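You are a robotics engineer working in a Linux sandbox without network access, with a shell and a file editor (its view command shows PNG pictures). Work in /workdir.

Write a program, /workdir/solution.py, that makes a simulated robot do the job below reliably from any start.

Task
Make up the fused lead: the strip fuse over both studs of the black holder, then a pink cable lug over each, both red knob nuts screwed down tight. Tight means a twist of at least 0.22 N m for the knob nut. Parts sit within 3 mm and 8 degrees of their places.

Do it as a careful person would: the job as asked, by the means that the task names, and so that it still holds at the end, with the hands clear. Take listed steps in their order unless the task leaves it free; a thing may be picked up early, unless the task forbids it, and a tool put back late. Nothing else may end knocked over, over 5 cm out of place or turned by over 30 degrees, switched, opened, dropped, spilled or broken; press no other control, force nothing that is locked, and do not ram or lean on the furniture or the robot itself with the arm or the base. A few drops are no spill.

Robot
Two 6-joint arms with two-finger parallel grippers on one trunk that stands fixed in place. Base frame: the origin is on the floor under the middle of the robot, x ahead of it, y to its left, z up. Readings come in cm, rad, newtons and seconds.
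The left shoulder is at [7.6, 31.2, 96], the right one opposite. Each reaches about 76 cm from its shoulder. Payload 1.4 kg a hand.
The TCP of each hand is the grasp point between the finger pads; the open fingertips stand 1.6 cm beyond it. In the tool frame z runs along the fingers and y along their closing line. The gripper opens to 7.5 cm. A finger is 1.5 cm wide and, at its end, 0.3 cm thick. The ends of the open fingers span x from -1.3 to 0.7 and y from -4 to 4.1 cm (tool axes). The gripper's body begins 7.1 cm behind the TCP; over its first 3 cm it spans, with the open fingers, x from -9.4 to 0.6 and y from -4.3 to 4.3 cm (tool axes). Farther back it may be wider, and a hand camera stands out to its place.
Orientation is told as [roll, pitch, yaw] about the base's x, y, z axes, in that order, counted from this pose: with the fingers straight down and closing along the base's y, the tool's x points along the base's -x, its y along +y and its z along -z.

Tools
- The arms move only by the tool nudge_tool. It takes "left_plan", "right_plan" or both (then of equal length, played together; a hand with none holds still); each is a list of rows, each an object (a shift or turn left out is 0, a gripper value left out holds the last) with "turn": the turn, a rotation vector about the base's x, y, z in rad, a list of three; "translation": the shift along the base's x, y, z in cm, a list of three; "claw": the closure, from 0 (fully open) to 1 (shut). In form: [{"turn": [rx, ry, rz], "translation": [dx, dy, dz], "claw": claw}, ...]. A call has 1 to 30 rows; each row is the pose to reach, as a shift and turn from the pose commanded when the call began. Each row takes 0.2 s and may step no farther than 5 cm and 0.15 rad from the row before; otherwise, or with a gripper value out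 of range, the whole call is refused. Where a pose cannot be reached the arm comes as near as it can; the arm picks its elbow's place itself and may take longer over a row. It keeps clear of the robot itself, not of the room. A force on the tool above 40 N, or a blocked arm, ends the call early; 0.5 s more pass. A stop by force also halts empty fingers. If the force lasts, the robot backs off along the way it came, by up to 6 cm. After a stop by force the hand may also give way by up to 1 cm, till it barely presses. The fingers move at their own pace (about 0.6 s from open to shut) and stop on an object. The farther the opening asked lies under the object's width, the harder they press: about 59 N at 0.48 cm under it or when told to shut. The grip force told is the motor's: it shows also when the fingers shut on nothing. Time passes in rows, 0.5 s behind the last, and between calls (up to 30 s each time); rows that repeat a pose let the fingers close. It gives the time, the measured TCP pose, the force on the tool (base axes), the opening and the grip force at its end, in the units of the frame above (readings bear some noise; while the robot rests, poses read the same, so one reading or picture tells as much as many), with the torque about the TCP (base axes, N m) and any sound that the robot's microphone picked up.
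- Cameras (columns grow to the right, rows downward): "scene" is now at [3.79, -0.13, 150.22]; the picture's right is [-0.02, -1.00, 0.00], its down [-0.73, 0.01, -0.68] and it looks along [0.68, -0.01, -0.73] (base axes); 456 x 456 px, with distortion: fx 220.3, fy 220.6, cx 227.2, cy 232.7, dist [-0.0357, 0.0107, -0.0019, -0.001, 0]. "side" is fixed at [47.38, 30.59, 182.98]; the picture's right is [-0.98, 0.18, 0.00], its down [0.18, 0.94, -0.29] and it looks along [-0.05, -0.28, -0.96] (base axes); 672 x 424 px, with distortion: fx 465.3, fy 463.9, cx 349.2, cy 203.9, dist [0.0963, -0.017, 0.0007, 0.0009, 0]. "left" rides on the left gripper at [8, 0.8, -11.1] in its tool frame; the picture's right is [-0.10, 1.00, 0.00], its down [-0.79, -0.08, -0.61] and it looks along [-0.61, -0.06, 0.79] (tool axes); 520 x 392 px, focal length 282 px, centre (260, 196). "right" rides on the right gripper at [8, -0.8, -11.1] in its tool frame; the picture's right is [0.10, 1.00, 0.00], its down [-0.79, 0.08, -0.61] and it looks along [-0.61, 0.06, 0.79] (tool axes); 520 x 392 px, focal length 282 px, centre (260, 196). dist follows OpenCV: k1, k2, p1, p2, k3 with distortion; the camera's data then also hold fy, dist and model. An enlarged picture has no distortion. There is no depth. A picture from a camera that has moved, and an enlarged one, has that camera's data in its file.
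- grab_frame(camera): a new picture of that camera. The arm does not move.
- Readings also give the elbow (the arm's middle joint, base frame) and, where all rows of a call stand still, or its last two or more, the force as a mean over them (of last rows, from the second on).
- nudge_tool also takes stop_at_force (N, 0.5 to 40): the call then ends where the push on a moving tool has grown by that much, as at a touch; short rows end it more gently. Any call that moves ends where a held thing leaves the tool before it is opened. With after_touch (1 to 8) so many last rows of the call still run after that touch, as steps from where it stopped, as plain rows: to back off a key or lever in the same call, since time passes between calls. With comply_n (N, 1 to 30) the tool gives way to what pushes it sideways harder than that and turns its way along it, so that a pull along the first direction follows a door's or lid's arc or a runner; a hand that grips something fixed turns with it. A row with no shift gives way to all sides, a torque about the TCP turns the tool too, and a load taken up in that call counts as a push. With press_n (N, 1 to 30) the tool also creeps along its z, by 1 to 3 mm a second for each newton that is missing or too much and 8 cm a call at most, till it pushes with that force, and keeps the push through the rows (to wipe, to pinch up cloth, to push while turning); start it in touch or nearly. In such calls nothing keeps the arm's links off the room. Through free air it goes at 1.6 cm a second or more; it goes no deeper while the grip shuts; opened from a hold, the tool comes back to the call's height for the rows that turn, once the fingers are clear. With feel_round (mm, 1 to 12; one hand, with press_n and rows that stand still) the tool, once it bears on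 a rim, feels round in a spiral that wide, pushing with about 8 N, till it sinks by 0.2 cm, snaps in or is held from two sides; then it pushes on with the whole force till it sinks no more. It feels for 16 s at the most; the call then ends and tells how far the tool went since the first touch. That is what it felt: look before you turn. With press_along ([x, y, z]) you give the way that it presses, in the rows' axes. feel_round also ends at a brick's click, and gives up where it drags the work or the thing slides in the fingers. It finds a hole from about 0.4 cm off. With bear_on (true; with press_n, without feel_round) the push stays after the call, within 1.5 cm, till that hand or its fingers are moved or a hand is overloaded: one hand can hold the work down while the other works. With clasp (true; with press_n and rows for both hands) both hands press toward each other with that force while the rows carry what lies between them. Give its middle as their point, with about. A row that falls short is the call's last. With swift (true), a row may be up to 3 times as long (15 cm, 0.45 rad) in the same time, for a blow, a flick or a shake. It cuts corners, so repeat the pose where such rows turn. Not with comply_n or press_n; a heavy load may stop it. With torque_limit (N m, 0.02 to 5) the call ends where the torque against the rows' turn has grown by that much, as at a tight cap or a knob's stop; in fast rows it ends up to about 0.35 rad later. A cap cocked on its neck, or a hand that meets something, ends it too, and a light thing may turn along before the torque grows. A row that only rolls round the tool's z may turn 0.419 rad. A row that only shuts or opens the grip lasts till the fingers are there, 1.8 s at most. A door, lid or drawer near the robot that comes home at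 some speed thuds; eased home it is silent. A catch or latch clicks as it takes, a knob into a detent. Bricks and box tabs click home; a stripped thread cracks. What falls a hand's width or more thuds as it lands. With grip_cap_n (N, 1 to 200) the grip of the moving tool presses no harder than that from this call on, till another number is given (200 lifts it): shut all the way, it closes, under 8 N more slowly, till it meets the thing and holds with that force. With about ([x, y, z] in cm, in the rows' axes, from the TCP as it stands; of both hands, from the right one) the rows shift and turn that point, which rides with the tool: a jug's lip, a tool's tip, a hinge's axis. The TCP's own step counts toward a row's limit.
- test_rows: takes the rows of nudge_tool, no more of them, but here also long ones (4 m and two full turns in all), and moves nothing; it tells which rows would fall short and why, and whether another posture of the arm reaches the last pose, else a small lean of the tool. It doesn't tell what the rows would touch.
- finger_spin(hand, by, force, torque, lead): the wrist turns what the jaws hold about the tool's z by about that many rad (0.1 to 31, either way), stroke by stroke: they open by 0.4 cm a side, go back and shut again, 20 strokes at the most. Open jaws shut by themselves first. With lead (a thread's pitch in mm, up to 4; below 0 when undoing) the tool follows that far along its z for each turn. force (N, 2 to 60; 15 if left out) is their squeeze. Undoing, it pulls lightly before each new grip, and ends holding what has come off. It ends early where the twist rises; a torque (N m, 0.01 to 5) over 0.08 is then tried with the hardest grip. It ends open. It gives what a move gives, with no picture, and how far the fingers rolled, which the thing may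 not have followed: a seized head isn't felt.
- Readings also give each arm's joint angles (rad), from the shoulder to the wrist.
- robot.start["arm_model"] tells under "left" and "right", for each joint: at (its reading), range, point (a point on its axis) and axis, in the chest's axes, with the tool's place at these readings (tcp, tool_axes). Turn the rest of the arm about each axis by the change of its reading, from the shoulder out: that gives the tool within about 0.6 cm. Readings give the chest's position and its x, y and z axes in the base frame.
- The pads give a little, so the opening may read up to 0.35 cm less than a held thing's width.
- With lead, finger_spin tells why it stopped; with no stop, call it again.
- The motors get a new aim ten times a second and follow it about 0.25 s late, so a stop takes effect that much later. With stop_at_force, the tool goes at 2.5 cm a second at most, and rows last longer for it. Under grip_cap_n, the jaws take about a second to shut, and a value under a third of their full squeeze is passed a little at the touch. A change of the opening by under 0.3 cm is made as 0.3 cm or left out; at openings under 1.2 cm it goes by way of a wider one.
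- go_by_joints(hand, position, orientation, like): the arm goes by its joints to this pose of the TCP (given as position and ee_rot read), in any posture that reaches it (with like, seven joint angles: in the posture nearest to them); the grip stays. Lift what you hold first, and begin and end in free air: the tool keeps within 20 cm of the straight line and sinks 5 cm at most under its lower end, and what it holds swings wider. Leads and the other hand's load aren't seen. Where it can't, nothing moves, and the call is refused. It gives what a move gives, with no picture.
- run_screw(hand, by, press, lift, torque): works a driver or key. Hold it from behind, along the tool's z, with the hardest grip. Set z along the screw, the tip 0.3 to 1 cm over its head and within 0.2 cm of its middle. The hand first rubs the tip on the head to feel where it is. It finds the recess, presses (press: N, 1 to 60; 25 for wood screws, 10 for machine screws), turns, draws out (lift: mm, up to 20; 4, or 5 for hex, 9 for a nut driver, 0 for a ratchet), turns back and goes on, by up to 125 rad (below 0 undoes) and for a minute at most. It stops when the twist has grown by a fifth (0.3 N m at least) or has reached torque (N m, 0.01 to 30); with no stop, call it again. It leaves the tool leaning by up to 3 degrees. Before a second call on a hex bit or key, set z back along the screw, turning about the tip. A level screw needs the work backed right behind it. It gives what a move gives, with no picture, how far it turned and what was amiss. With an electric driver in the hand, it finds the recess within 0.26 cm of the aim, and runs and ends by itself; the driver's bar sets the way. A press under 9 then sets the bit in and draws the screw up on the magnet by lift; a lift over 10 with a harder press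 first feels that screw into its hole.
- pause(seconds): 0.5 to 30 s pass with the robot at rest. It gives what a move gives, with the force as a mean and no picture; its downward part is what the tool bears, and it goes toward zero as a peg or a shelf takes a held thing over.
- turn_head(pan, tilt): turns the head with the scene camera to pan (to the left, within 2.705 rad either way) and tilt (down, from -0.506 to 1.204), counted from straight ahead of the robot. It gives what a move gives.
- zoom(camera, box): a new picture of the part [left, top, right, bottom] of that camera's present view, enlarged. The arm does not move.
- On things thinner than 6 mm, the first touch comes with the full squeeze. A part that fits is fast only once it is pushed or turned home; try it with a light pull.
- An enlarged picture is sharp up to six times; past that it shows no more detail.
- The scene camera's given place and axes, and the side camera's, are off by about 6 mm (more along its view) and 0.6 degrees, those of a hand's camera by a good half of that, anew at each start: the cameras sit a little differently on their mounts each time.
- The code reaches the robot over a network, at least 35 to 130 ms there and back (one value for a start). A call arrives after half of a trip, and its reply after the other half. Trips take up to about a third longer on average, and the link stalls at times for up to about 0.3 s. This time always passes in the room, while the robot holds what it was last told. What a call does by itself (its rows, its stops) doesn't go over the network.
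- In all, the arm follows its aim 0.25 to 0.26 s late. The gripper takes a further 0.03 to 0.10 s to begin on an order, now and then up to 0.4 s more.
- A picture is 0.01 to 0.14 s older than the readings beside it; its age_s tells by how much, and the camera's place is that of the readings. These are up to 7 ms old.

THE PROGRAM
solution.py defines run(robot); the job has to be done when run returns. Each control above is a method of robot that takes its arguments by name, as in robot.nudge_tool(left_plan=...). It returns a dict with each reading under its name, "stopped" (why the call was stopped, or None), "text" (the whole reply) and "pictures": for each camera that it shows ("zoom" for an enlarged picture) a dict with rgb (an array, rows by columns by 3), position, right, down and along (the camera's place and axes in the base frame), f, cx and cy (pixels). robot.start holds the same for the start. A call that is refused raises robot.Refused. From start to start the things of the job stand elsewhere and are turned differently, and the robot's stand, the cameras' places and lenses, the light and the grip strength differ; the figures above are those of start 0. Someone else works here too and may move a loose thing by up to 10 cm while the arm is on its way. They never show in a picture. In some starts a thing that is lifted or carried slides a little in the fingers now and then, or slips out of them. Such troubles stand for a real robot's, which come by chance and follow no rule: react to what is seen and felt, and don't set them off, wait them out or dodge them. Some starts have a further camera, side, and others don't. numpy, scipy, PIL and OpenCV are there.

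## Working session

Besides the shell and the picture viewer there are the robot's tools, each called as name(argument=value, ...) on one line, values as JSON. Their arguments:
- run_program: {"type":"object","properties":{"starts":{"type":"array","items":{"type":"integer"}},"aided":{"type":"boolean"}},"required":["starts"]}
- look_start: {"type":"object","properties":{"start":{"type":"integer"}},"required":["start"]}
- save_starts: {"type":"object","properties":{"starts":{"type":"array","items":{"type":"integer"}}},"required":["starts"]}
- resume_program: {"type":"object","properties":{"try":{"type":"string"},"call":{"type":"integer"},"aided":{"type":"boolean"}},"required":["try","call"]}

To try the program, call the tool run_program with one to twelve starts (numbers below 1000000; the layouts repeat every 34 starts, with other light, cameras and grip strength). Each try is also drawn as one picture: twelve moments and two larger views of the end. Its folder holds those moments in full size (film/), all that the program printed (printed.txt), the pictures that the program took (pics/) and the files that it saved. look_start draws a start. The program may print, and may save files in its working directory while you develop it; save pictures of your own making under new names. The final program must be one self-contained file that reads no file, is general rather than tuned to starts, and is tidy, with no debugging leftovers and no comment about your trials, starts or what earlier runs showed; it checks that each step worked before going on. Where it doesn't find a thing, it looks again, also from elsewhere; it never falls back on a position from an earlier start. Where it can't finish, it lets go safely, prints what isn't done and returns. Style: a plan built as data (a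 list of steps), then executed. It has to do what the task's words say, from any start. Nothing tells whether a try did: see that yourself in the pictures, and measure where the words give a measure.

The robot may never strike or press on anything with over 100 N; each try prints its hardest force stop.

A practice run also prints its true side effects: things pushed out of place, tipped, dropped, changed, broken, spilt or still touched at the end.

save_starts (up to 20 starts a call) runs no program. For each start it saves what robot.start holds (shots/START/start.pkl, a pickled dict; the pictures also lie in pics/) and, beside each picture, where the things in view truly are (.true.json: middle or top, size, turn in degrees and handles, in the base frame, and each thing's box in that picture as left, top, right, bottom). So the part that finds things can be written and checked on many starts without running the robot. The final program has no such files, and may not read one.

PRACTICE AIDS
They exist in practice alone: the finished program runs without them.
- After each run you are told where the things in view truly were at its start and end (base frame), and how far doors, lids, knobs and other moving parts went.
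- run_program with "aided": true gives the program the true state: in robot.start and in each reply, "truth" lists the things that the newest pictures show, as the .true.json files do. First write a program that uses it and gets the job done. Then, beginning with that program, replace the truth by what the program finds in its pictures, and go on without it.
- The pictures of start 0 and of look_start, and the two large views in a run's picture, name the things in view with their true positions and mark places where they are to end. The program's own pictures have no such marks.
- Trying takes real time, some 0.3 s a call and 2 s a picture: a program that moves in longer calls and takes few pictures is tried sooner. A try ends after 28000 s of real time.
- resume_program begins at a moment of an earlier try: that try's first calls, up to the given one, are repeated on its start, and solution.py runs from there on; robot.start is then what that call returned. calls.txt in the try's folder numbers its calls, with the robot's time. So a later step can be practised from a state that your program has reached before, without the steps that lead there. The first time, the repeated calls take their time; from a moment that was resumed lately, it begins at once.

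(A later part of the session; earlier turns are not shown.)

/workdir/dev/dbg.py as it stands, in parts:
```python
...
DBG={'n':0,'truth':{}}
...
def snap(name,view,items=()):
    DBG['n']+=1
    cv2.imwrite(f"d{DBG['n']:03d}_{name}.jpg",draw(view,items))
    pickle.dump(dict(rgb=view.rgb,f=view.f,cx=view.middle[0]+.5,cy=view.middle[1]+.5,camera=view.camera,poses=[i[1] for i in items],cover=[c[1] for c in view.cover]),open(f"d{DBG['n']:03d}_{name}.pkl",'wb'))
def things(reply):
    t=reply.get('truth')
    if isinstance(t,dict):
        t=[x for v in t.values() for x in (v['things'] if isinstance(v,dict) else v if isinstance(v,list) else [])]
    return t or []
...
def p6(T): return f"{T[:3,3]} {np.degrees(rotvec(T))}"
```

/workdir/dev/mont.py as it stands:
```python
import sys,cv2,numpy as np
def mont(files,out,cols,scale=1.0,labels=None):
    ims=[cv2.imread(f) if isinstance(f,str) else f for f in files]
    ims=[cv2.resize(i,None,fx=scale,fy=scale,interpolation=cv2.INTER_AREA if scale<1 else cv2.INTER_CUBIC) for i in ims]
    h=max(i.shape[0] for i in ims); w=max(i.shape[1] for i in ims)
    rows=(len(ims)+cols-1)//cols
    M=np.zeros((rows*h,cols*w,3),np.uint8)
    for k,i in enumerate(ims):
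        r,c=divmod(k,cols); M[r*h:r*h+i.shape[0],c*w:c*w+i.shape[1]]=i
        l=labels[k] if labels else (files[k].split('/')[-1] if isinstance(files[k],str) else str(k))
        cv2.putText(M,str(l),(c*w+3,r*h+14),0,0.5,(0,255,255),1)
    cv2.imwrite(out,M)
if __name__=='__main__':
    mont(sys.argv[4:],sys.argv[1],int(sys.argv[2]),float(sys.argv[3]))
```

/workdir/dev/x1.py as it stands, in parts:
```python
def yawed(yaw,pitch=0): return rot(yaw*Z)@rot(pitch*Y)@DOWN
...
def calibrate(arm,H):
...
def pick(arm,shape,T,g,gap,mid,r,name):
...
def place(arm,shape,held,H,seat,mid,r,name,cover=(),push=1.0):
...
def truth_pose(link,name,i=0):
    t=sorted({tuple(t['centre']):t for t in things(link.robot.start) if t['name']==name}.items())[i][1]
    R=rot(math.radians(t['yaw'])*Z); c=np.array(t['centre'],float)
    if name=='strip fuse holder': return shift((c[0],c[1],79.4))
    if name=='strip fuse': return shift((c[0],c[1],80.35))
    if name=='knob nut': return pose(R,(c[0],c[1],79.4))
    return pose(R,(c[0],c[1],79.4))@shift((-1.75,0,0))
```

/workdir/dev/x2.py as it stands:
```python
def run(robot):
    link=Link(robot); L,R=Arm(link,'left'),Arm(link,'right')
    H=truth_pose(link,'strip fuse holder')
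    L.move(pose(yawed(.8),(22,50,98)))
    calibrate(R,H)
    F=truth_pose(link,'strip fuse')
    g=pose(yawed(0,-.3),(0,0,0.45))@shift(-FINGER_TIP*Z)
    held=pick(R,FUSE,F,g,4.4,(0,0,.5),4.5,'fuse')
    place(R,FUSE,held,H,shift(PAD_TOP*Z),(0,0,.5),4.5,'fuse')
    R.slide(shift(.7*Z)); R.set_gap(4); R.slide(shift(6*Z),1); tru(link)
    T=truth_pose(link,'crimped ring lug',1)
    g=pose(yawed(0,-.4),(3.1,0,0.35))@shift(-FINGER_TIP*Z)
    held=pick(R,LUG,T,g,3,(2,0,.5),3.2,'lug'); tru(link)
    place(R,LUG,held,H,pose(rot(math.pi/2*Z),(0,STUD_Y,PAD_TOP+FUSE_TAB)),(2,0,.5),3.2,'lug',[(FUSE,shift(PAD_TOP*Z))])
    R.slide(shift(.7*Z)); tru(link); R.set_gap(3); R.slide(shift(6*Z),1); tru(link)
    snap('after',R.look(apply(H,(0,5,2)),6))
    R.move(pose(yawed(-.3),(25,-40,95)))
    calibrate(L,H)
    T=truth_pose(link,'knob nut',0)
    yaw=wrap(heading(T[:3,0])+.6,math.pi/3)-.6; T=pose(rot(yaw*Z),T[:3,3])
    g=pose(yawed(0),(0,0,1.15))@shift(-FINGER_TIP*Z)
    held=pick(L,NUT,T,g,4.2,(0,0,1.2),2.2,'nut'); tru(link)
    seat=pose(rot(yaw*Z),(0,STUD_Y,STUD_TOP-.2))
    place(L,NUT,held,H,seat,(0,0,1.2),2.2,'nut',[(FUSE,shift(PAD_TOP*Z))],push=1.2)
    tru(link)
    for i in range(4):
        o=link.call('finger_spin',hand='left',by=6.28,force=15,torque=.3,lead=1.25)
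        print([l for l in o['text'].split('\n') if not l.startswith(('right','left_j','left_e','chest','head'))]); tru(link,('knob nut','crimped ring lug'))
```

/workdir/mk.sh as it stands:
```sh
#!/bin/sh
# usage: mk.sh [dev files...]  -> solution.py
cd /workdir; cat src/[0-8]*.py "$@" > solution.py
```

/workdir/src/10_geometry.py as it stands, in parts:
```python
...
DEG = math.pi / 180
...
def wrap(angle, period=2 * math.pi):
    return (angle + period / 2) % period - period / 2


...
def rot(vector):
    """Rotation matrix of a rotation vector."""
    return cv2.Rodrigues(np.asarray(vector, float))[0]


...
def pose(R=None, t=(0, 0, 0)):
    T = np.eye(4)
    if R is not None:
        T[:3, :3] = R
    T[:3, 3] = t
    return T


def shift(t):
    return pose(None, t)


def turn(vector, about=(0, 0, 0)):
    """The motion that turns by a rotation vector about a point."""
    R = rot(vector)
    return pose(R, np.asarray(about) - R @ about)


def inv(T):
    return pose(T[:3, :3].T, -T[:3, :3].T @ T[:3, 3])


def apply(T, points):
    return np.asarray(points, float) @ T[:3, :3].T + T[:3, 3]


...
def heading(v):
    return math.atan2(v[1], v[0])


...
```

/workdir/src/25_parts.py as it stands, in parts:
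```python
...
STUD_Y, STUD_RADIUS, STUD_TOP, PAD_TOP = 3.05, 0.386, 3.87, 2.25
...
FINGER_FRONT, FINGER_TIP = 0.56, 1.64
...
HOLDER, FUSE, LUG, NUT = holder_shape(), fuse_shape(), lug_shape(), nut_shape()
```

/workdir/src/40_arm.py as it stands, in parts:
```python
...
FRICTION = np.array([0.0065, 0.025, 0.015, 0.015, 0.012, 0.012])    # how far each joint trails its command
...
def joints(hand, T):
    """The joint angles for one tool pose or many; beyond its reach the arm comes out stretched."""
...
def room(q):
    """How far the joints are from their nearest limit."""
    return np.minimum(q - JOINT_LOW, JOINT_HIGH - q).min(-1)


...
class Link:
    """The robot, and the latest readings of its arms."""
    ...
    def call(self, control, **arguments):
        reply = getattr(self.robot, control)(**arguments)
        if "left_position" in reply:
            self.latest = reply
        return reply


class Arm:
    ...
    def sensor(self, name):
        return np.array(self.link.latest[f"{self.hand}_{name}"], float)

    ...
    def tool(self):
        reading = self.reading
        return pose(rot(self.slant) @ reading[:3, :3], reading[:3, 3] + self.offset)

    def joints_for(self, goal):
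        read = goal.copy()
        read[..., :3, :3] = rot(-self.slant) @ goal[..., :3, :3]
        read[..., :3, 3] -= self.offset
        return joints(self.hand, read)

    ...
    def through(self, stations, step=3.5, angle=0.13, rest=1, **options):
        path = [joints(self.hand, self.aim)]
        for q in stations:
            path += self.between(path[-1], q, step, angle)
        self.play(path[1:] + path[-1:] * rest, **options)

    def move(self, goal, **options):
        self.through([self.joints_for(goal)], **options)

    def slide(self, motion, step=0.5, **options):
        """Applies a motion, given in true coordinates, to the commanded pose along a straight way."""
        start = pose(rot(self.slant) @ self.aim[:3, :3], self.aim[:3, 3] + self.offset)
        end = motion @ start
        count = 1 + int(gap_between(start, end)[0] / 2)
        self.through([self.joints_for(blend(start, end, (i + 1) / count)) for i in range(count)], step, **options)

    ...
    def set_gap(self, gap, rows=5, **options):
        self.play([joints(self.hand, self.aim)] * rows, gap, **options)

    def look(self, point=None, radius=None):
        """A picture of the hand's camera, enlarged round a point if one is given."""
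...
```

View /workdir/dev/m1.png

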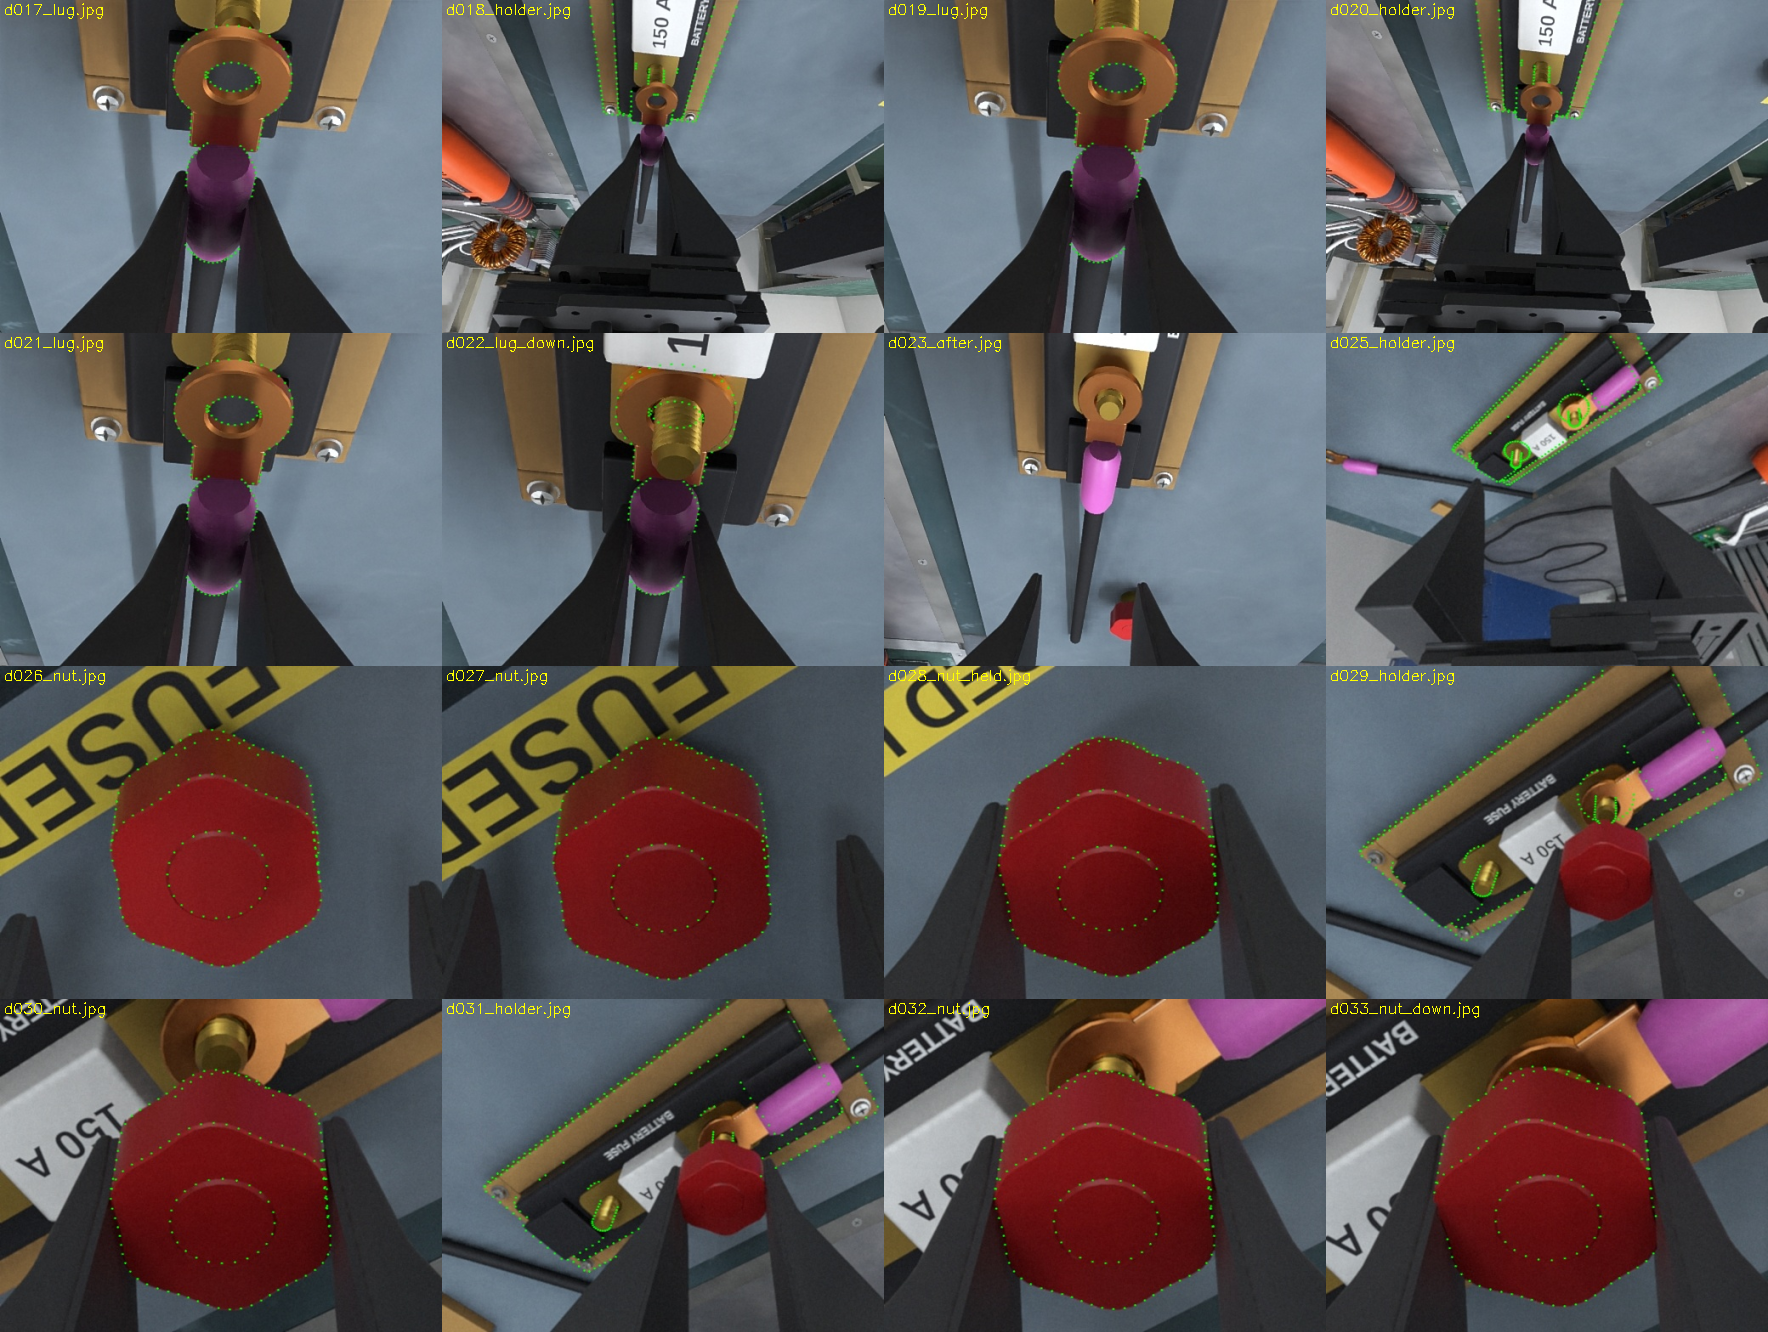

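```bash
cd /workdir
cat >> dev/dbg.py <<'E'
_call=Link.call
def _counted(self,control,**k):
    DBG['calls']=DBG.get('calls',0)+1; return _call(self,control,**k)
Link.call=_counted
def ckpt(name,link,*state):
    r=link.robot; link.robot=None
    pickle.dump((link,state),open(f'ckpt_{name}.pkl','wb')); link.robot=r
    print('CKPT',name,'call',DBG['calls'])
def unckpt(path,robot):
    import io
    class U(pickle.Unpickler):
        def find_class(s,m,n): return globals()[n] if 'run_path' in m else super().find_class(m,n)
    link,state=U(open(path,'rb')).load(); link.robot=robot; return link,state
E
python3 - <<'E'
s=open('dev/x2.py').read()
s=s[:s.index("    R.move(pose(yawed(-.3),(25,-40,95)))")].replace('def run(robot):','def first(robot):')
s+='''    R.move(pose(yawed(-.3),(25,-40,95)))
    calibrate(L,H)
    T=truth_pose(link,'knob nut',0)
    yaw=wrap(heading(T[:3,0])+.6,math.pi/3)-.6; T=pose(rot(yaw*Z),T[:3,3])
    g=pose(yawed(0),(0,0,1.3))@shift(-FINGER_TIP*Z)
    held=pick(L,NUT,T,g,4.2,(0,0,1.2),2.2,'nut')
    ckpt('nut',link,L,R,H,held)
    return link,(L,R,H,held)
'''
open('dev/x2.py','w').write(s)
E
cat > dev/x4.py <<'E'
def arc(arm,T0,stud,a0,a1,dz=0,step=.12,rest=2,**o):
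    n=int(abs(a1-a0)/step)+1
    qs=np.array([arm.joints_for(shift(dz*Z)@turn(a*Z,stud)@T0) for a in np.linspace(a0,a1,n+1)])
    d=np.gradient(qs,axis=0); ff=FRICTION*np.clip(d/.004,-1,1)
    arm.through(list(qs+ff),angle=.145,rest=rest,**o)
def run(robot):
    link,(L,R,H,held)=first(robot)
    seat=pose(rot(-30*DEG*Z),(0,STUD_Y,STUD_TOP-.2))
    held=place(L,NUT,held,H,seat,(0,0,1.2),2.2,'nut',[(FUSE,shift(PAD_TOP*Z))],push=1.0)
    stud=apply(H,(0,STUD_Y,0)); T0=H@seat@inv(held)
    def rep(tag,a):
        e=inv(turn(a*Z,stud)@T0)@L.tool
        print(tag,'err',p6(e),'F',L.sensor('force'),'T',L.sensor('wrist_torque'),'gap',L.gap)
    def trs():
        o=link.call('grab_frame',camera='side')
        print('   ',[(t['name'][:4],t['centre'],t['yaw'],t['tilt']) for t in things(o) if t['name'] in('knob nut','crimped ring lug') and abs(t['centre'][1]-6)<4])
    A=-120*DEG
    for i in range(12):
        arc(L,T0,stud,0,A,-.4); rep('turned',A)
        L.set_gap(4.4,4)
        arc(L,T0,stud,A,0,0); rep('back  ',0); trs()
        v=L.look(apply(H,(0,0,2)),7); snap('mid',v,[(HOLDER,H)])
        L.set_gap(0,4)
        T0=shift(-.04*Z)@T0
E
./mk.sh dev/dbg.py dev/x1.py dev/x2.py dev/x4.py
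```

```text
(no output)
```

run_program(starts=[58], aided=true)

```text
start 58: the program crashed; ended at 170 s after 117 calls; force stops 0; side effects: fh knob2 is still touched; picture: runs/014_start58/film.png
truly, at the start (base frame, cm): strip fuse middle [44.5, -17.0, 80.9], turned -90.0 degrees; crimped ring lug middle [36.7, 3.0, 80.0], turned 90.0 degrees; crimped ring lug middle [32.9, -16.2, 80.0], turned 30.0 degrees; knob nut middle [39.3, 20.5, 80.6], turned -43.0 degrees; knob nut middle [27.1, 5.3, 80.6], turned 32.0 degrees; short power cable middle [36.8, 14.0, 79.9]; fused lead pallet middle [37.0, 2.0, 79.1], turned -90.0 degrees; short power cable middle [42.4, -10.6, 79.9]; strip fuse holder middle [42.5, 2.0, 81.3], turned -90.0 degrees; direction switch middle [61.1, 24.1, 82.6], slid to 0.0 (shut 0.0, open 0.9); electric screwdriver middle [61.5, 23.8, 80.2], turned -83.0 degrees
truly, at the end (base frame, cm): strip fuse middle [42.6, 2.0, 82.2], turned -90.0 degrees; crimped ring lug middle [42.5, 6.9, 82.9], turned 89.0 degrees; crimped ring lug middle [32.9, -16.2, 80.0], turned 30.0 degrees; knob nut middle [39.3, 20.5, 80.6], turned -43.0 degrees; knob nut middle [26.5, 5.8, 86.6], turned 33.0 degrees; fused lead pallet middle [37.0, 2.0, 79.1], turned -90.0 degrees; strip fuse holder middle [42.5, 2.0, 81.3], turned -90.0 degrees; short power cable middle [42.7, 17.8, 81.0]; short power cable middle [42.4, -10.6, 79.9]; electric screwdriver middle [61.5, 23.8, 80.2], turned -83.0 degrees; direction switch middle [61.1, 24.1, 82.6], slid to 0.0 (shut 0.0, open 0.9); screwdriver trigger middle [63.1, 28.7, 80.2], turned to -0.0 degrees (shut 0.0, open 6.0); torque ring middle [60.0, 33.8, 80.2], turned to -0.0 degrees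 (shut -60.0, open 60.0)
truly, parts that move: direction switch slides from 0 (shut) to 9 (open) mm: 0 at the start, 0 to 0 on the way, 0 at the end; screwdriver bit turns from 0 (shut) to 360 (open) degrees: -0 at the start, -0 to -0 on the way, -0 at the end; torque ring turns from -60 (shut) to 60 (open) degrees: -0 at the start, -0 to -0 on the way, -0 at the end; screwdriver trigger turns from 0 (shut) to 6 (open) degrees: -0 at the start, -0 to -0 on the way, -0 at the end; air screwdriver bit turns from 0 (shut) to 360 (open) degrees: -0 at the start, -0 to -0 on the way, -0 at the end
 2.0, 82.2], -90.0, 0), ('crimped', [36.8, 3.2, 85.8], 89.0, 1), ('crimped', [32.9, -16.2, 80.0], 30.0, 0), ('knob nu', [39.3, 20.5, 80.6], -43.0, 0), ('knob nu', [27.1, 5.3, 80.6], 32.0, 0)]
lug over seat [-0.44 -0.12  2.66] [-0.38 -0.49 -0.18] top 1.48 m 0.6 0.63 cal [-0.68 -0.23  0.7 ] [ 0.08 -0.64 -0.48]
lug over seat [ 0.14 -0.05  2.04] [-0.27  1.58  0.09] top 1.48 m 0.65 0.59 cal [-1.82 -0.28  0.92] [ 0.07 -0.42 -0.52]
lug over seat [0.05 0.03 2.21] [-0.13  0.44 -0.07] top 1.48 m 0.63 0.59 cal [-2.15 -0.42  0.88] [ 0.07 -0.33 -0.53]
  down [0.11 0.   1.59] [-0.29  0.27 -0.08] [ 6.6  6.3 -0.6] [-0.02  0.03  0.04]
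  down [0.11 0.01 0.8 ] [-0.39  0.16 -0.01] [6.  6.3 0.3] [-0.04  0.09  0.03]
  down [0.12 0.01 0.2 ] [-0.49  0.04 -0.05] [5.4 5.1 0. ] [-0.01  0.05  0.04]
  down [ 0.15 -0.04 -0.07] [-0.59 -0.07  0.02] [5.1 4.8 1.4] [-0.06  0.09  0.07]
lug_down moved [-0.04  0.    0.14] [ 0.78  1.98 -0.2 ] 0.38
   truth [('strip f', [42.6, 2.0, 82.2], -90.0, 0), ('crimped', [42.5, 6.8, 82.5], 90.0, 1), ('crimped', [32.9, -16.2, 80.0], 30.0, 0), ('knob nu', [39.3, 20.5, 80.6], -43.0, 0), ('knob nu', [27.1, 5.3, 80.6], 32.0, 0)]
   truth [('strip f', [42.6, 2.0, 82.2], -90.0, 0), ('crimped', [42.5, 6.9, 82.9], 89.0, 8), ('crimped', [32.9, -16.2, 80.0], 30.0, 0), ('knob nu', [39.3, 20.5, 80.6], -43.0, 0), ('knob nu', [27.1, 5.3, 80.6], 32.0, 0)]
mount [ 0.31 -0.06 -0.96] [-0.05 -0.06  0.26] 0.45878080377933306
calib [-0.5   1.59  0.2 ] [ 0.02  0.38 -0.17] 0.4819867871257978
nut moved [ 0.18 -0.12 -0.45] [-0.58  0.45 -0.43] 0.49
nut moved [-0.   -0.03  0.01] [0.11 0.3  0.02] 0.46
grasp err [ 0.02 -0.05  0.08] [ 0.04  0.01 -0.14] [ 3.52 -6.17 -4.69  5.01 -1.9  -0.86]
gap 2.62 59.3
nut_held moved [ 0.05 -0.06  0.02] [0.34 0.01 0.8 ] 0.41
Traceback (most recent call last):
  File "solution.py", line 729, in run
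    link,(L,R,H,held)=first(robot)
                      ~~~~~^^^^^^^
  File "solution.py", line 721, in first
    ckpt('nut',link,L,R,H,held)
    ~~~~^^^^^^^^^^^^^^^^^^^^^^^
  File "solution.py", line 630, in ckpt
    pickle.dump((link,state),open(f'ckpt_{name}.pkl','wb')); link.robot=r
    ~~~~~~~~~~~^^^^^^^^^^^^^^^^^^^^^^^^^^^^^^^^^^^^^^^^^^^^
_pickle.PicklingError: Can't pickle <class '<run_path>.Link'>: import of module '<run_path>' failed
```

```bash
cd /workdir && python3 - <<'E'
s=open('dev/dbg.py').read()
a=s.index('def ckpt(')
s=s[:a]+'''def _register():
    import sys,types
    m=sys.modules['devmod']=types.ModuleType('devmod')
    for k,v in list(globals().items()):
        if isinstance(v,type) and 'run_path' in v.__module__ or getattr(v,'__module__','')=='devmod':
            v.__module__='devmod'; setattr(m,k,v)
def ckpt(name,link,*state):
    _register(); r=link.robot; link.robot=None
    pickle.dump((link,state),open(f'ckpt_{name}.pkl','wb')); link.robot=r
    print('CKPT',name,'call',DBG['calls'])
def unckpt(path,robot):
    _register(); link,state=pickle.load(open(path,'rb')); link.robot=robot; return link,state
'''
open('dev/dbg.py','w').write(s)
s=open('dev/x4.py').read()
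s=s.replace("    link,(L,R,H,held)=first(robot)\n","    import io,contextlib\n    with contextlib.redirect_stdout(io.StringIO()): link,(L,R,H,held)=first(robot)\n    print('calls',DBG['calls'])\n")
open('dev/x4.py','w').write(s)
E
./mk.sh dev/dbg.py dev/x1.py dev/x2.py dev/x4.py; cd /tmp && python3 - <<'E'
import runpy,pickle
g=runpy.run_path('/workdir/solution.py')
class R: start=pickle.load(open('/workdir/shots/24/start.pkl','rb'))
l=g['Link'](R()); a=g['Arm'](l,'left'); g['DBG']['calls']=0
g['ckpt']('t',l,a); print(g['unckpt']('ckpt_t.pkl',R()))
E
```

```text
CKPT t call 0
(<devmod.Link object at 0x7f9427221bd0>, (<devmod.Arm object at 0x7f9427221d10>,))
```

run_program(starts=[58], aided=true)

```text
start 58: the program ran to its end; ended at 374 s after 217 calls; force stops 0; side effects: fh knob2 is still touched; picture: runs/015_start58/film.png
truly, at the start (base frame, cm): strip fuse middle [44.5, -17.0, 80.9], turned -90.0 degrees; crimped ring lug middle [36.7, 3.0, 80.0], turned 90.0 degrees; crimped ring lug middle [32.9, -16.2, 80.0], turned 30.0 degrees; knob nut middle [39.3, 20.5, 80.6], turned -43.0 degrees; knob nut middle [27.1, 5.3, 80.6], turned 32.0 degrees; short power cable middle [36.8, 14.0, 79.9]; fused lead pallet middle [37.0, 2.0, 79.1], turned -90.0 degrees; short power cable middle [42.4, -10.6, 79.9]; strip fuse holder middle [42.5, 2.0, 81.3], turned -90.0 degrees; direction switch middle [61.1, 24.1, 82.6], slid to 0.0 (shut 0.0, open 0.9); electric screwdriver middle [61.5, 23.8, 80.2], turned -83.0 degrees
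truly, at the end (base frame, cm): strip fuse middle [42.4, 2.0, 82.2], turned -90.0 degrees; crimped ring lug middle [44.1, 4.5, 82.4], turned -18.0 degrees; crimped ring lug middle [32.9, -16.2, 80.0], turned 30.0 degrees; knob nut middle [39.3, 20.5, 80.6], turned -43.0 degrees; knob nut middle [42.5, 5.0, 83.6], turned 50.0 degrees; strip fuse holder middle [42.5, 2.0, 81.3], turned -90.0 degrees; fused lead pallet middle [37.0, 2.0, 79.1], turned -90.0 degrees; short power cable middle [54.3, 1.1, 80.1]; short power cable middle [42.4, -10.6, 79.9]; electric screwdriver middle [61.5, 23.8, 80.2], turned -83.0 degrees; direction switch middle [61.1, 24.1, 82.6], slid to 0.0 (shut 0.0, open 0.9); screwdriver trigger middle [63.1, 28.7, 80.2], turned to -0.0 degrees (shut 0.0, open 6.0); torque ring middle [60.0, 33.8, 80.2], turned to -0.0 degrees (shut -60.0, open 60.0); screwdriver cord middle [69.1, -16.9, 78.5]; wired front panel middle [78.6, 10.5, 79.6], turned -77.0 degrees; screwdriver bit middle [59.5, 37.9, 80.2], turned to 0.0 degrees (shut 0.0, open 360.0)
truly, parts that move: direction switch slides from 0 (shut) to 9 (open) mm: 0 at the start, 0 to 0 on the way, 0 at the end; screwdriver bit turns from 0 (shut) to 360 (open) degrees: -0 at the start, -0 to -0 on the way, 0 at the end; torque ring turns from -60 (shut) to 60 (open) degrees: -0 at the start, -0 to -0 on the way, -0 at the end; screwdriver trigger turns from 0 (shut) to 6 (open) degrees: -0 at the start, -0 to -0 on the way, -0 at the end; air screwdriver bit turns from 0 (shut) to 360 (open) degrees: -0 at the start, -0 to -0 on the way, -0 at the end
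 -2.6  2.3] T [-0.27 -0.04  0.08] gap 2.52
back   err [ 0.09 -0.   -0.07] [ 0.18 -0.07  0.1 ] F [-5.3  3.8 -1.1] T [-0.05  0.02 -0.02] gap 4.43
    [('crim', [44.2, 4.8, 82.4], -8.0, 13), ('knob', [42.5, 5.1, 84.0], -86.0, 0)]
turned err [ 0.28 -0.04 -0.22] [-0.54  0.45 -0.88] F [ 4.  -2.7  1.9] T [-0.12 -0.07  0.12] gap 2.71
back   err [-0.07  0.16 -0.28] [-0.11 -0.35 -0.08] F [-6.1  4.9 -1. ] T [-0.02 -0.03 -0.07] gap 4.41
    [('crim', [44.3, 4.8, 82.4], -8.0, 13), ('knob', [42.5, 5.1, 83.9], 155.0, 0)]
turned err [ 0.13  0.02 -0.4 ] [-0.43  0.45 -0.6 ] F [ 2.6 -3.8  3.1] T [0.   0.05 0.05] gap 2.69
back   err [-0.04  0.2  -0.16] [-0.17 -0.18 -0.07] F [-5.8  3.6 -1. ] T [ 0.01 -0.07  0.01] gap 4.39
    [('crim', [44.2, 4.8, 82.4], -8.0, 13), ('knob', [42.5, 5.0, 83.9], 36.0, 0)]
turned err [ 0.13  0.03 -0.26] [-0.77  0.22 -1.06] F [ 2.6 -2.5  2.3] T [-0.37  0.01  0.06] gap 2.52
back   err [-0.03  0.01 -0.16] [ 0.18 -0.18  0.1 ] F [-5.4  3.4 -1.6] T [-0.06  0.02 -0.05] gap 4.43
    [('crim', [44.2, 4.8, 82.4], -8.0, 13), ('knob', [42.5, 5.0, 83.8], -86.0, 0)]
turned err [ 0.2  -0.04 -0.26] [-0.66  0.56 -0.83] F [ 2.8 -3.3  2.4] T [-0.1   0.08  0.08] gap 2.71
back   err [-0.14  0.15 -0.46] [-0.11 -0.58  0.03] F [-7.1  4.3 -1.5] T [-0.04 -0.03 -0.05] gap 4.41
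    [('crim', [44.2, 4.8, 82.4], -8.0, 13), ('knob', [42.5, 5.1, 83.8], 154.0, 0)]
turned err [ 0.03 -0.03 -0.54] [-0.68  0.45  0.03] F [ 2.1 -4.9  3.9] T [0.22 0.26 0.08] gap 2.69
back   err [-0.09  0.02 -0.44] [-0.05 -0.58  0.03] F [-7.8  4.1 -1. ] T [-0.01 -0.07 -0.04] gap 4.39
    [('crim', [44.2, 4.6, 82.4], -13.0, 12), ('knob', [42.5, 5.0, 83.8], 34.0, 0)]
turned err [ 0.18 -0.03 -0.54] [-0.94  0.34 -0.94] F [ 2.7 -2.5  3.8] T [-0.35 -0.04  0.09] gap 2.52
back   err [-0.02  0.   -0.22] [ 0.17 -0.41 -0.19] F [-5.3  4.1 -0.6] T [-0.03 -0.02 -0.07] gap 4.41
    [('crim', [44.3, 4.8, 82.4], -11.0, 10), ('knob', [42.5, 5.1, 83.7], -86.0, 0)]
turned err [ 0.22 -0.05 -0.31] [-0.55  0.45 -0.66] F [ 3.2 -3.7  2.6] T [-0.21 -0.03  0.09] gap 2.71
back   err [-0.08  0.05 -0.33] [-0.17 -0.35 -0.19] F [-6.6  4.7 -1.3] T [-0.01 -0.02 -0.02] gap 4.41
    [('crim', [44.2, 4.6, 82.4], -17.0, 9), ('knob', [42.5, 5.1, 83.7], 154.0, 0)]
turned err [ 0.37 -0.02 -0.42] [-0.93  0.45 -1.28] F [ 2.6 -1.6  3.3] T [-0.3  -0.09  0.13] gap 2.52
back   err [-0.07  0.12 -0.3 ] [ 0.06 -0.35 -0.19] F [-5.6  4.5 -0.7] T [-0.05 -0.05 -0.05] gap 4.43
    [('crim', [44.2, 4.7, 82.4], -16.0, 8), ('knob', [42.5, 5.1, 83.6], 50.0, 0)]
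```

```bash
cd /workdir && head -22 runs/015_start58/printed.txt | cut -c1-170; python3 dev/mont.py dev/m1.png 3 1.0 $(ls runs/015_start58/d0*.jpg | tail -13 | sed -n '1,5p;13p')
```

```text
calls 111
nut over seat [0.08 0.1  1.6 ] [ 0.05 -0.56  1.17] top 0.2 m 0.44 0.38 cal [-0.78  1.35  0.72] [ 0.14  0.42 -0.27]
nut over seat [-0.05  0.05  0.7 ] [ 0.12 -0.1   0.17] top 0.2 m 0.43 0.36 cal [-0.7   1.13  0.68] [ 0.1   0.43 -0.29]
nut over seat [0.1  0.05 0.99] [-0.01 -0.58  0.24] top 0.2 m 0.44 0.37 cal [-0.72  1.2   0.74] [ 0.11  0.41 -0.29]
nut over seat [-0.13  0.07  0.85] [-0.24  0.53  2.86] top 0.2 m 0.43 0.38 cal [-0.79  1.1   0.74] [ 0.11  0.42 -0.3 ]
  down [-0.02  0.03  0.51] [-0.2   0.18  2.87] [ 7.6 -4.   0. ] [0.07 0.03 0.01]
  down [-0.08  0.04  0.08] [-0.2   0.18  2.87] [ 6.3 -4.1  0.5] [ 0.02  0.02 -0.02]
  down [ 0.06  0.02 -0.19] [-0.27 -0.1   2.88] [ 6.5 -4.8 -0.2] [ 0.07 -0.02  0.02]
  down [ 0.16 -0.   -0.57] [-0.35 -0.38  2.88] [ 6.3 -4.   0.4] [0.16 0.06 0.03]
nut_down moved [-0.02  0.01  0.02] [0.2  0.1  0.23] 0.35
turned err [ 0.1  -0.03  0.56] [-0.27  0.1  -0.37] F [ 1.5 -2.  -1.1] T [-0.06  0.05  0.1 ] gap 2.54
back   err [-0.06  0.1  -0.26] [ 0.06 -0.35 -0.19] F [-6.3  3.7 -1.8] T [-0.03 -0.04 -0.06] gap 4.45
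    [('crim', [43.8, 6.4, 82.6], 50.0, 18), ('knob', [42.5, 5.0, 84.1], -90.0, 0)]
turned err [ 0.17 -0.03 -0.37] [-0.76  0.45 -1.28] F [ 2.9 -3.7  2.8] T [-0.19 -0.04  0.18] gap 2.69
back   err [-0.26  0.06 -0.4 ] [-0.06 -0.75 -0.31] F [-4.2  3.  -0.7] T [-0.03 -0.05 -0.04] gap 4.39
    [('crim', [44.3, 4.7, 82.5], -8.0, 17), ('knob', [42.5, 5.1, 84.0], 156.0, 0)]
turned err [-0.01 -0.04 -0.5 ] [-0.55  0.1  -0.54] F [ 1.8 -3.6  3.3] T [-0.01  0.08  0.09] gap 2.67
back   err [-0.12  0.02 -0.25] [ 0.06 -0.47 -0.08] F [-5.1  2.9 -0.7] T [-0.02 -0.03 -0.07] gap 4.37
    [('crim', [44.2, 4.8, 82.4], -8.0, 13), ('knob', [42.5, 5.1, 84.0], 37.0, 0)]
turned err [ 0.11 -0.07 -0.34] [-0.83  0.16 -0.77] F [ 2.9 -2.6  2.3] T [-0.27 -0.04  0.08] gap 2.52
back   err [ 0.09 -0.   -0.07] [ 0.18 -0.07  0.1 ] F [-5.3  3.8 -1.1] T [-0.05  0.02 -0.02] gap 4.43
    [('crim', [44.2, 4.8, 82.4], -8.0, 13), ('knob', [42.5, 5.1, 84.0], -86.0, 0)]
```

View /workdir/dev/m1.png

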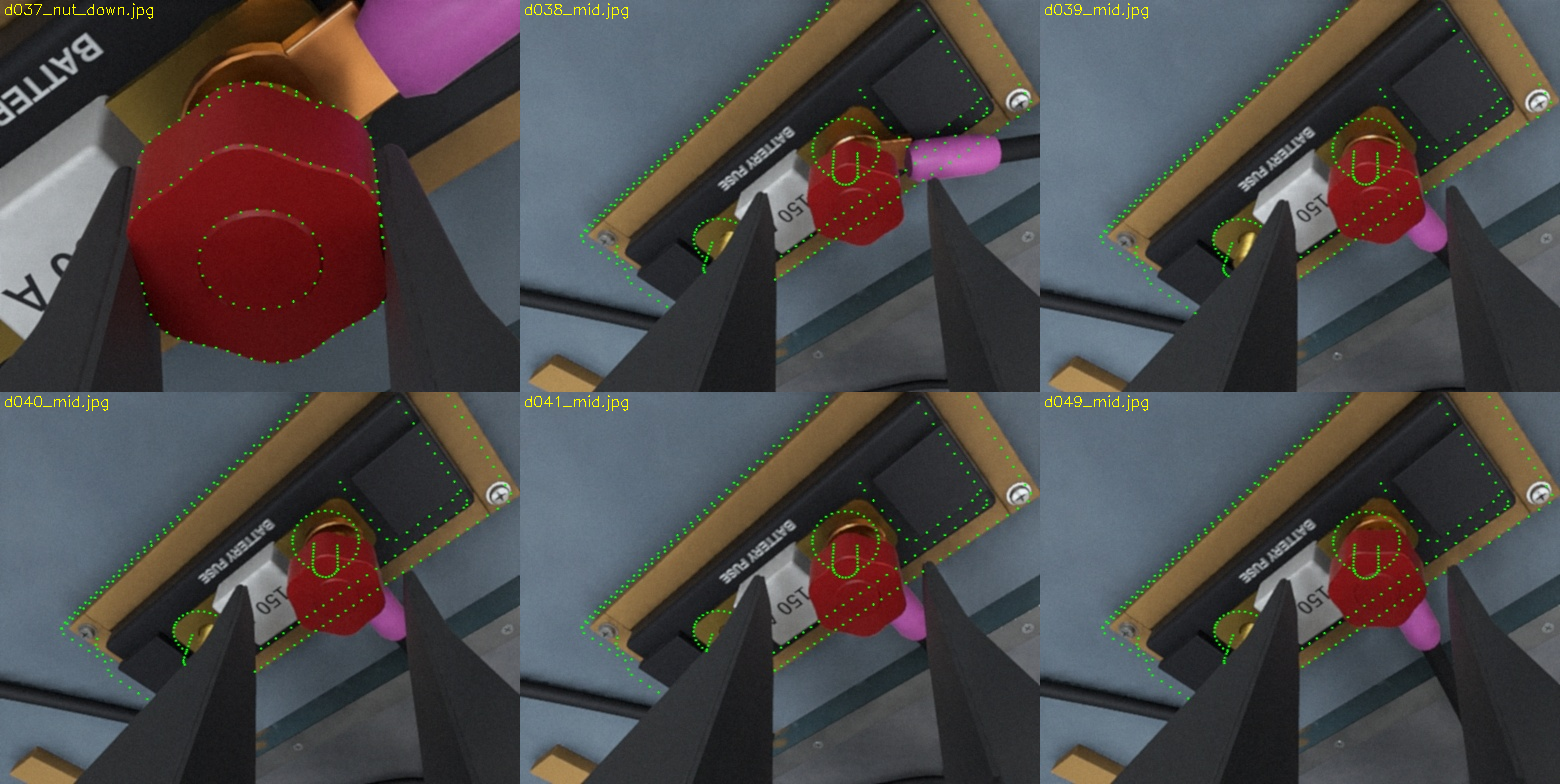

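```bash
cd /workdir && cat > dev/x5.py <<'E'
def arc(arm,T0,stud,a0,a1,dz=0,step=.12,rest=2,**o):
    n=int(abs(a1-a0)/step)+1
    qs=np.array([arm.joints_for(shift(dz*Z)@turn(a*Z,stud)@T0) for a in np.linspace(a0,a1,n+1)])
    d=np.gradient(qs,axis=0); ff=FRICTION*np.clip(d/.004,-1,1)
    arm.through(list(qs+ff),angle=.145,rest=rest,**o)
def trs(link,y=6):
    o=link.call('grab_frame',camera='side')
    print('   ',[(t['name'][:4],t['centre'],t['yaw'],t['tilt']) for t in things(o) if t['name'] in('knob nut','crimped ring lug') and abs(t['centre'][1]-y)<4 and t['centre'][2]>81.5])
def run(robot):
    link,(L,R,H,held)=unckpt('/workdir/runs/015_start58/ckpt_nut.pkl',robot)
    stud=apply(H,(0,STUD_Y,0))
    Rr=yawed(0.45,-.72); R.move(pose(Rr,stud+(0,0,3.2))@shift((7.5,0,-11))@shift((0,0,0)),rest=3); print(room(joints('right',R.aim)),R.tool[:3,3])
    def side(n): snap(n,R.look(stud+(0,1,3.6),2.2))
    side('before')
    seat=pose(rot(-30*DEG*Z),(0,STUD_Y,STUD_TOP-.2))
    held=place(L,NUT,held,H,seat,(0,0,1.2),2.2,'nut',[(FUSE,shift(PAD_TOP*Z))],push=0.3)
    side('set'); trs(link)
    L.slide(shift(-.6*Z),.3); side('pressed'); trs(link); print(p6(inv(H@seat)@L.tool@held))
    T0=H@seat@inv(held)
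    for i in range(6):
        arc(L,T0,stud,-i*20*DEG,-(i+1)*20*DEG,-.4); side('turn'); trs(link); print(L.sensor('wrist_torque'),L.sensor('force'),p6(inv(H@seat)@L.tool@held))
E
./mk.sh dev/dbg.py dev/x1.py dev/x5.py
```

```text
(no output)
```

resume_program(try="015_start58", call=111, aided=true)

```text
start 58: the program crashed; ended at 166 s after 1 calls; force stops 0; side effects: fh knob2 is still touched; picture: runs/016_start58/film.png
truly, at the start (base frame, cm): strip fuse middle [44.5, -17.0, 80.9], turned -90.0 degrees; crimped ring lug middle [36.7, 3.0, 80.0], turned 90.0 degrees; crimped ring lug middle [32.9, -16.2, 80.0], turned 30.0 degrees; knob nut middle [39.3, 20.5, 80.6], turned -43.0 degrees; knob nut middle [27.1, 5.3, 80.6], turned 32.0 degrees; short power cable middle [36.8, 14.0, 79.9]; fused lead pallet middle [37.0, 2.0, 79.1], turned -90.0 degrees; short power cable middle [42.4, -10.6, 79.9]; strip fuse holder middle [42.5, 2.0, 81.3], turned -90.0 degrees; direction switch middle [61.1, 24.1, 82.6], slid to 0.0 (shut 0.0, open 0.9); electric screwdriver middle [61.5, 23.8, 80.2], turned -83.0 degrees
truly, at the end (base frame, cm): strip fuse middle [42.6, 2.1, 82.2], turned -90.0 degrees; crimped ring lug middle [42.5, 6.9, 82.9], turned 90.0 degrees; crimped ring lug middle [32.9, -16.2, 80.0], turned 30.0 degrees; knob nut middle [39.3, 20.5, 80.6], turned -43.0 degrees; knob nut middle [26.5, 5.7, 86.6], turned 33.0 degrees; short power cable middle [42.4, -10.6, 79.9]; fused lead pallet middle [37.0, 2.0, 79.1], turned -90.0 degrees; strip fuse holder middle [42.5, 2.0, 81.3], turned -90.0 degrees; short power cable middle [42.6, 17.8, 81.0]; screwdriver cord middle [68.6, -16.8, 78.5]; electric screwdriver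 middle [61.5, 23.8, 80.2], turned -83.0 degrees; direction switch middle [61.1, 24.1, 82.6], slid to 0.0 (shut 0.0, open 0.9); screwdriver trigger middle [63.1, 28.7, 80.2], turned to -0.0 degrees (shut 0.0, open 6.0); torque ring middle [60.0, 33.8, 80.2], turned to -0.0 degrees (shut -60.0, open 60.0)
truly, parts that move: direction switch slides from 0 (shut) to 9 (open) mm: 0 at the start, 0 to 0 on the way, 0 at the end; screwdriver bit turns from 0 (shut) to 360 (open) degrees: -0 at the start, -0 to -0 on the way, -0 at the end; torque ring turns from -60 (shut) to 60 (open) degrees: -0 at the start, -0 to -0 on the way, -0 at the end; screwdriver trigger turns from 0 (shut) to 6 (open) degrees: -0 at the start, -0 to -0 on the way, -0 at the end; air screwdriver bit turns from 0 (shut) to 360 (open) degrees: -0 at the start, -0 to -0 on the way, -0 at the end
Traceback (most recent call last):
  File "solution.py", line 713, in run
    Rr=yawed(0.45,-.72); R.move(pose(Rr,stud+(0,0,3.2))@shift((7.5,0,-11))@shift((0,0,0)),rest=3); print(room(joints('right',R.aim)),R.tool[:3,3])
                         ~~~~~~^^^^^^^^^^^^^^^^^^^^^^^^^^^^^^^^^^^^^^^^^^^^^^^^^^^^^^^^^^^^^^^^^^
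  File "solution.py", line 553, in move
    self.through([self.joints_for(goal)], **options)
    ~~~~~~~~~~~~^^^^^^^^^^^^^^^^^^^^^^^^^^^^^^^^^^^^
  File "solution.py", line 550, in through
    self.play(path[1:] + path[-1:] * rest, **options)
    ~~~~~~~~~^^^^^^^^^^^^^^^^^^^^^^^^^^^^^^^^^^^^^^^^
  File "solution.py", line 536, in play
    raise Trouble(f"the {self.hand} arm was stopped: {reply['stopped'] or short[0]}")
devmod.Trouble: the right arm was stopped: right hand out of reach, approached as far as the arm can
```

```bash
cd /workdir && python3 - <<'E'
s=open('dev/x5.py').read()
s=s.replace("    Rr=yawed(0.45,-.72); R.move(pose(Rr,stud+(0,0,3.2))@shift((7.5,0,-11))@shift((0,0,0)),rest=3)","    L.move(pose(yawed(-.5),stud+(0,0,10)))\n    Rr=yawed(0.62,-.72); R.move(pose(Rr,stud+(0,0,3.2))@shift((11,0,-15)),rest=3)")
open('dev/x5.py','w').write(s)
E
./mk.sh dev/dbg.py dev/x1.py dev/x5.py
```

```text
(no output)
```

resume_program(try="015_start58", call=111, aided=true)

```text
start 58: the program ran to its end; ended at 204 s after 44 calls; force stops 0; side effects: fh knob2 is still touched; picture: runs/017_start58/film.png
truly, at the start (base frame, cm): strip fuse middle [44.5, -17.0, 80.9], turned -90.0 degrees; crimped ring lug middle [36.7, 3.0, 80.0], turned 90.0 degrees; crimped ring lug middle [32.9, -16.2, 80.0], turned 30.0 degrees; knob nut middle [39.3, 20.5, 80.6], turned -43.0 degrees; knob nut middle [27.1, 5.3, 80.6], turned 32.0 degrees; short power cable middle [36.8, 14.0, 79.9]; fused lead pallet middle [37.0, 2.0, 79.1], turned -90.0 degrees; short power cable middle [42.4, -10.6, 79.9]; strip fuse holder middle [42.5, 2.0, 81.3], turned -90.0 degrees; direction switch middle [61.1, 24.1, 82.6], slid to 0.0 (shut 0.0, open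 0.9); electric screwdriver middle [61.5, 23.8, 80.2], turned -83.0 degrees
truly, at the end (base frame, cm): strip fuse middle [42.4, 2.0, 82.2], turned -90.0 degrees; crimped ring lug middle [42.5, 6.9, 82.9], turned 89.0 degrees; crimped ring lug middle [32.9, -16.2, 80.0], turned 30.0 degrees; knob nut middle [39.3, 20.5, 80.6], turned -43.0 degrees; knob nut middle [42.5, 5.1, 84.1], turned -90.0 degrees; strip fuse holder middle [42.5, 2.0, 81.4], turned -90.0 degrees; fused lead pallet middle [37.0, 2.0, 79.1], turned -90.0 degrees; short power cable middle [42.6, 17.7, 81.1]; short power cable middle [42.4, -10.6, 79.9]; electric screwdriver middle [61.5, 23.8, 80.2], turned -83.0 degrees; direction switch middle [61.1, 24.1, 82.6], slid to 0.0 (shut 0.0, open 0.9); screwdriver trigger middle [63.1, 28.7, 80.2], turned to -0.0 degrees (shut 0.0, open 6.0); torque ring middle [60.0, 33.8, 80.2], turned to -0.0 degrees (shut -60.0, open 60.0); screwdriver cord middle [68.6, -16.8, 78.5]; wired front panel middle [78.6, 10.5, 79.6], turned -77.0 degrees; screwdriver bit middle [59.5, 37.9, 80.2], turned to -0.0 degrees (shut 0.0, open 360.0)
truly, parts that move: direction switch slides from 0 (shut) to 9 (open) mm: 0 at the start, 0 to 0 on the way, 0 at the end; screwdriver trigger turns from 0 (shut) to 6 (open) degrees: -0 at the start, -0 to -0 on the way, -0 at the end; torque ring turns from -60 (shut) to 60 (open) degrees: -0 at the start, -0 to -0 on the way, -0 at the end; screwdriver bit turns from 0 (shut) to 360 (open) degrees: -0 at the start, -0 to -0 on the way, -0 at the end
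0.5435944268404751 [27.76 -5.43 86.53]
nut over seat [-0.01  0.02  1.52] [-0.16 -0.5   5.11] top 0.2 m 0.43 0.41 cal [-0.76  1.22  0.78] [ 0.13  0.42 -0.29]
nut over seat [-0.03  0.04  0.82] [ 0.1  -0.    0.21] top 0.2 m 0.44 0.4 cal [-0.9   0.98  0.82] [ 0.06  0.46 -0.28]
  down [-0.01  0.02  0.59] [ 0.1  -0.06  0.21] [ 7.7 -5.9  0.7] [0.04 0.01 0.01]
  down [-0.08 -0.02  0.33] [0.11 0.06 0.15] [ 7.3 -4.8 -0.3] [0.07 0.   0.06]
  down [-0.03 -0.01  0.09] [ 0.09 -0.06  0.16] [ 7.1 -5.2 -0.2] [0.08 0.01 0.09]
  down [ 0.05 -0.03 -0.04] [ 0.07 -0.29  0.1 ] [ 7.3 -4.5  0.6] [0.04 0.03 0.03]
nut_down moved [-0.01 -0.    0.01] [ 0.07  0.01 -0.05] 0.39
    [('crim', [42.5, 6.9, 82.9], 90.0, 8), ('knob', [42.4, 5.1, 84.6], 30.0, 1)]
    [('crim', [42.4, 6.9, 82.9], 89.0, 8), ('knob', [42.4, 5.1, 84.2], 30.0, 1)]
[ 0.09 -0.01 -0.52] [ 0.04 -0.57  0.17]
    [('crim', [42.4, 6.8, 82.9], 89.0, 8), ('knob', [42.5, 5.0, 84.1], 10.0, 1)]
[0.16 0.06 0.04] [ 7.5 -4.3  1.9] [ 0.15 -0.08 -0.51] [  0.19  -0.29 -19.96]
    [('crim', [42.4, 6.9, 82.9], 89.0, 8), ('knob', [42.5, 5.1, 84.1], -10.0, 1)]
[0.19 0.11 0.09] [ 6.6 -7.   0.8] [ 0.12 -0.11 -0.48] [  0.26  -0.43 -40.18]
    [('crim', [42.5, 6.9, 82.9], 89.0, 8), ('knob', [42.5, 5.1, 84.1], -30.0, 0)]
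[0.14 0.05 0.09] [ 4.1 -5.  -0.1] [ 0.13 -0.12 -0.49] [  0.26  -0.18 -59.96]
    [('crim', [42.5, 6.9, 82.9], 89.0, 8), ('knob', [42.5, 5.1, 84.1], -50.0, 0)]
[ 0.02 -0.05  0.06] [ 5.6 -5.7 -0.1] [ 0.09 -0.14 -0.49] [  0.13  -0.23 -79.67]
    [('crim', [42.5, 6.9, 82.9], 89.0, 8), ('knob', [42.5, 5.1, 84.1], -70.0, 0)]
[0.01 0.03 0.05] [ 4.6 -4.4 -0.4] [ 0.05 -0.01 -0.48] [   0.25   -0.32 -100.01]
    [('crim', [42.5, 6.9, 82.9], 89.0, 8), ('knob', [42.5, 5.1, 84.1], -90.0, 0)]
[-0.14 -0.01  0.09] [ 5.2 -4.  -0.5] [ 0.02  0.11 -0.52] [   0.27   -0.18 -119.37]
```

```bash
cd /workdir && d=$(ls -d runs/*_start58 | tail -1); python3 dev/mont.py dev/m1.png 3 1.1 $d/d*_before.jpg $d/d*_set.jpg $d/d*_pressed.jpg $d/d*_turn.jpg
```

```text
(no output)
```

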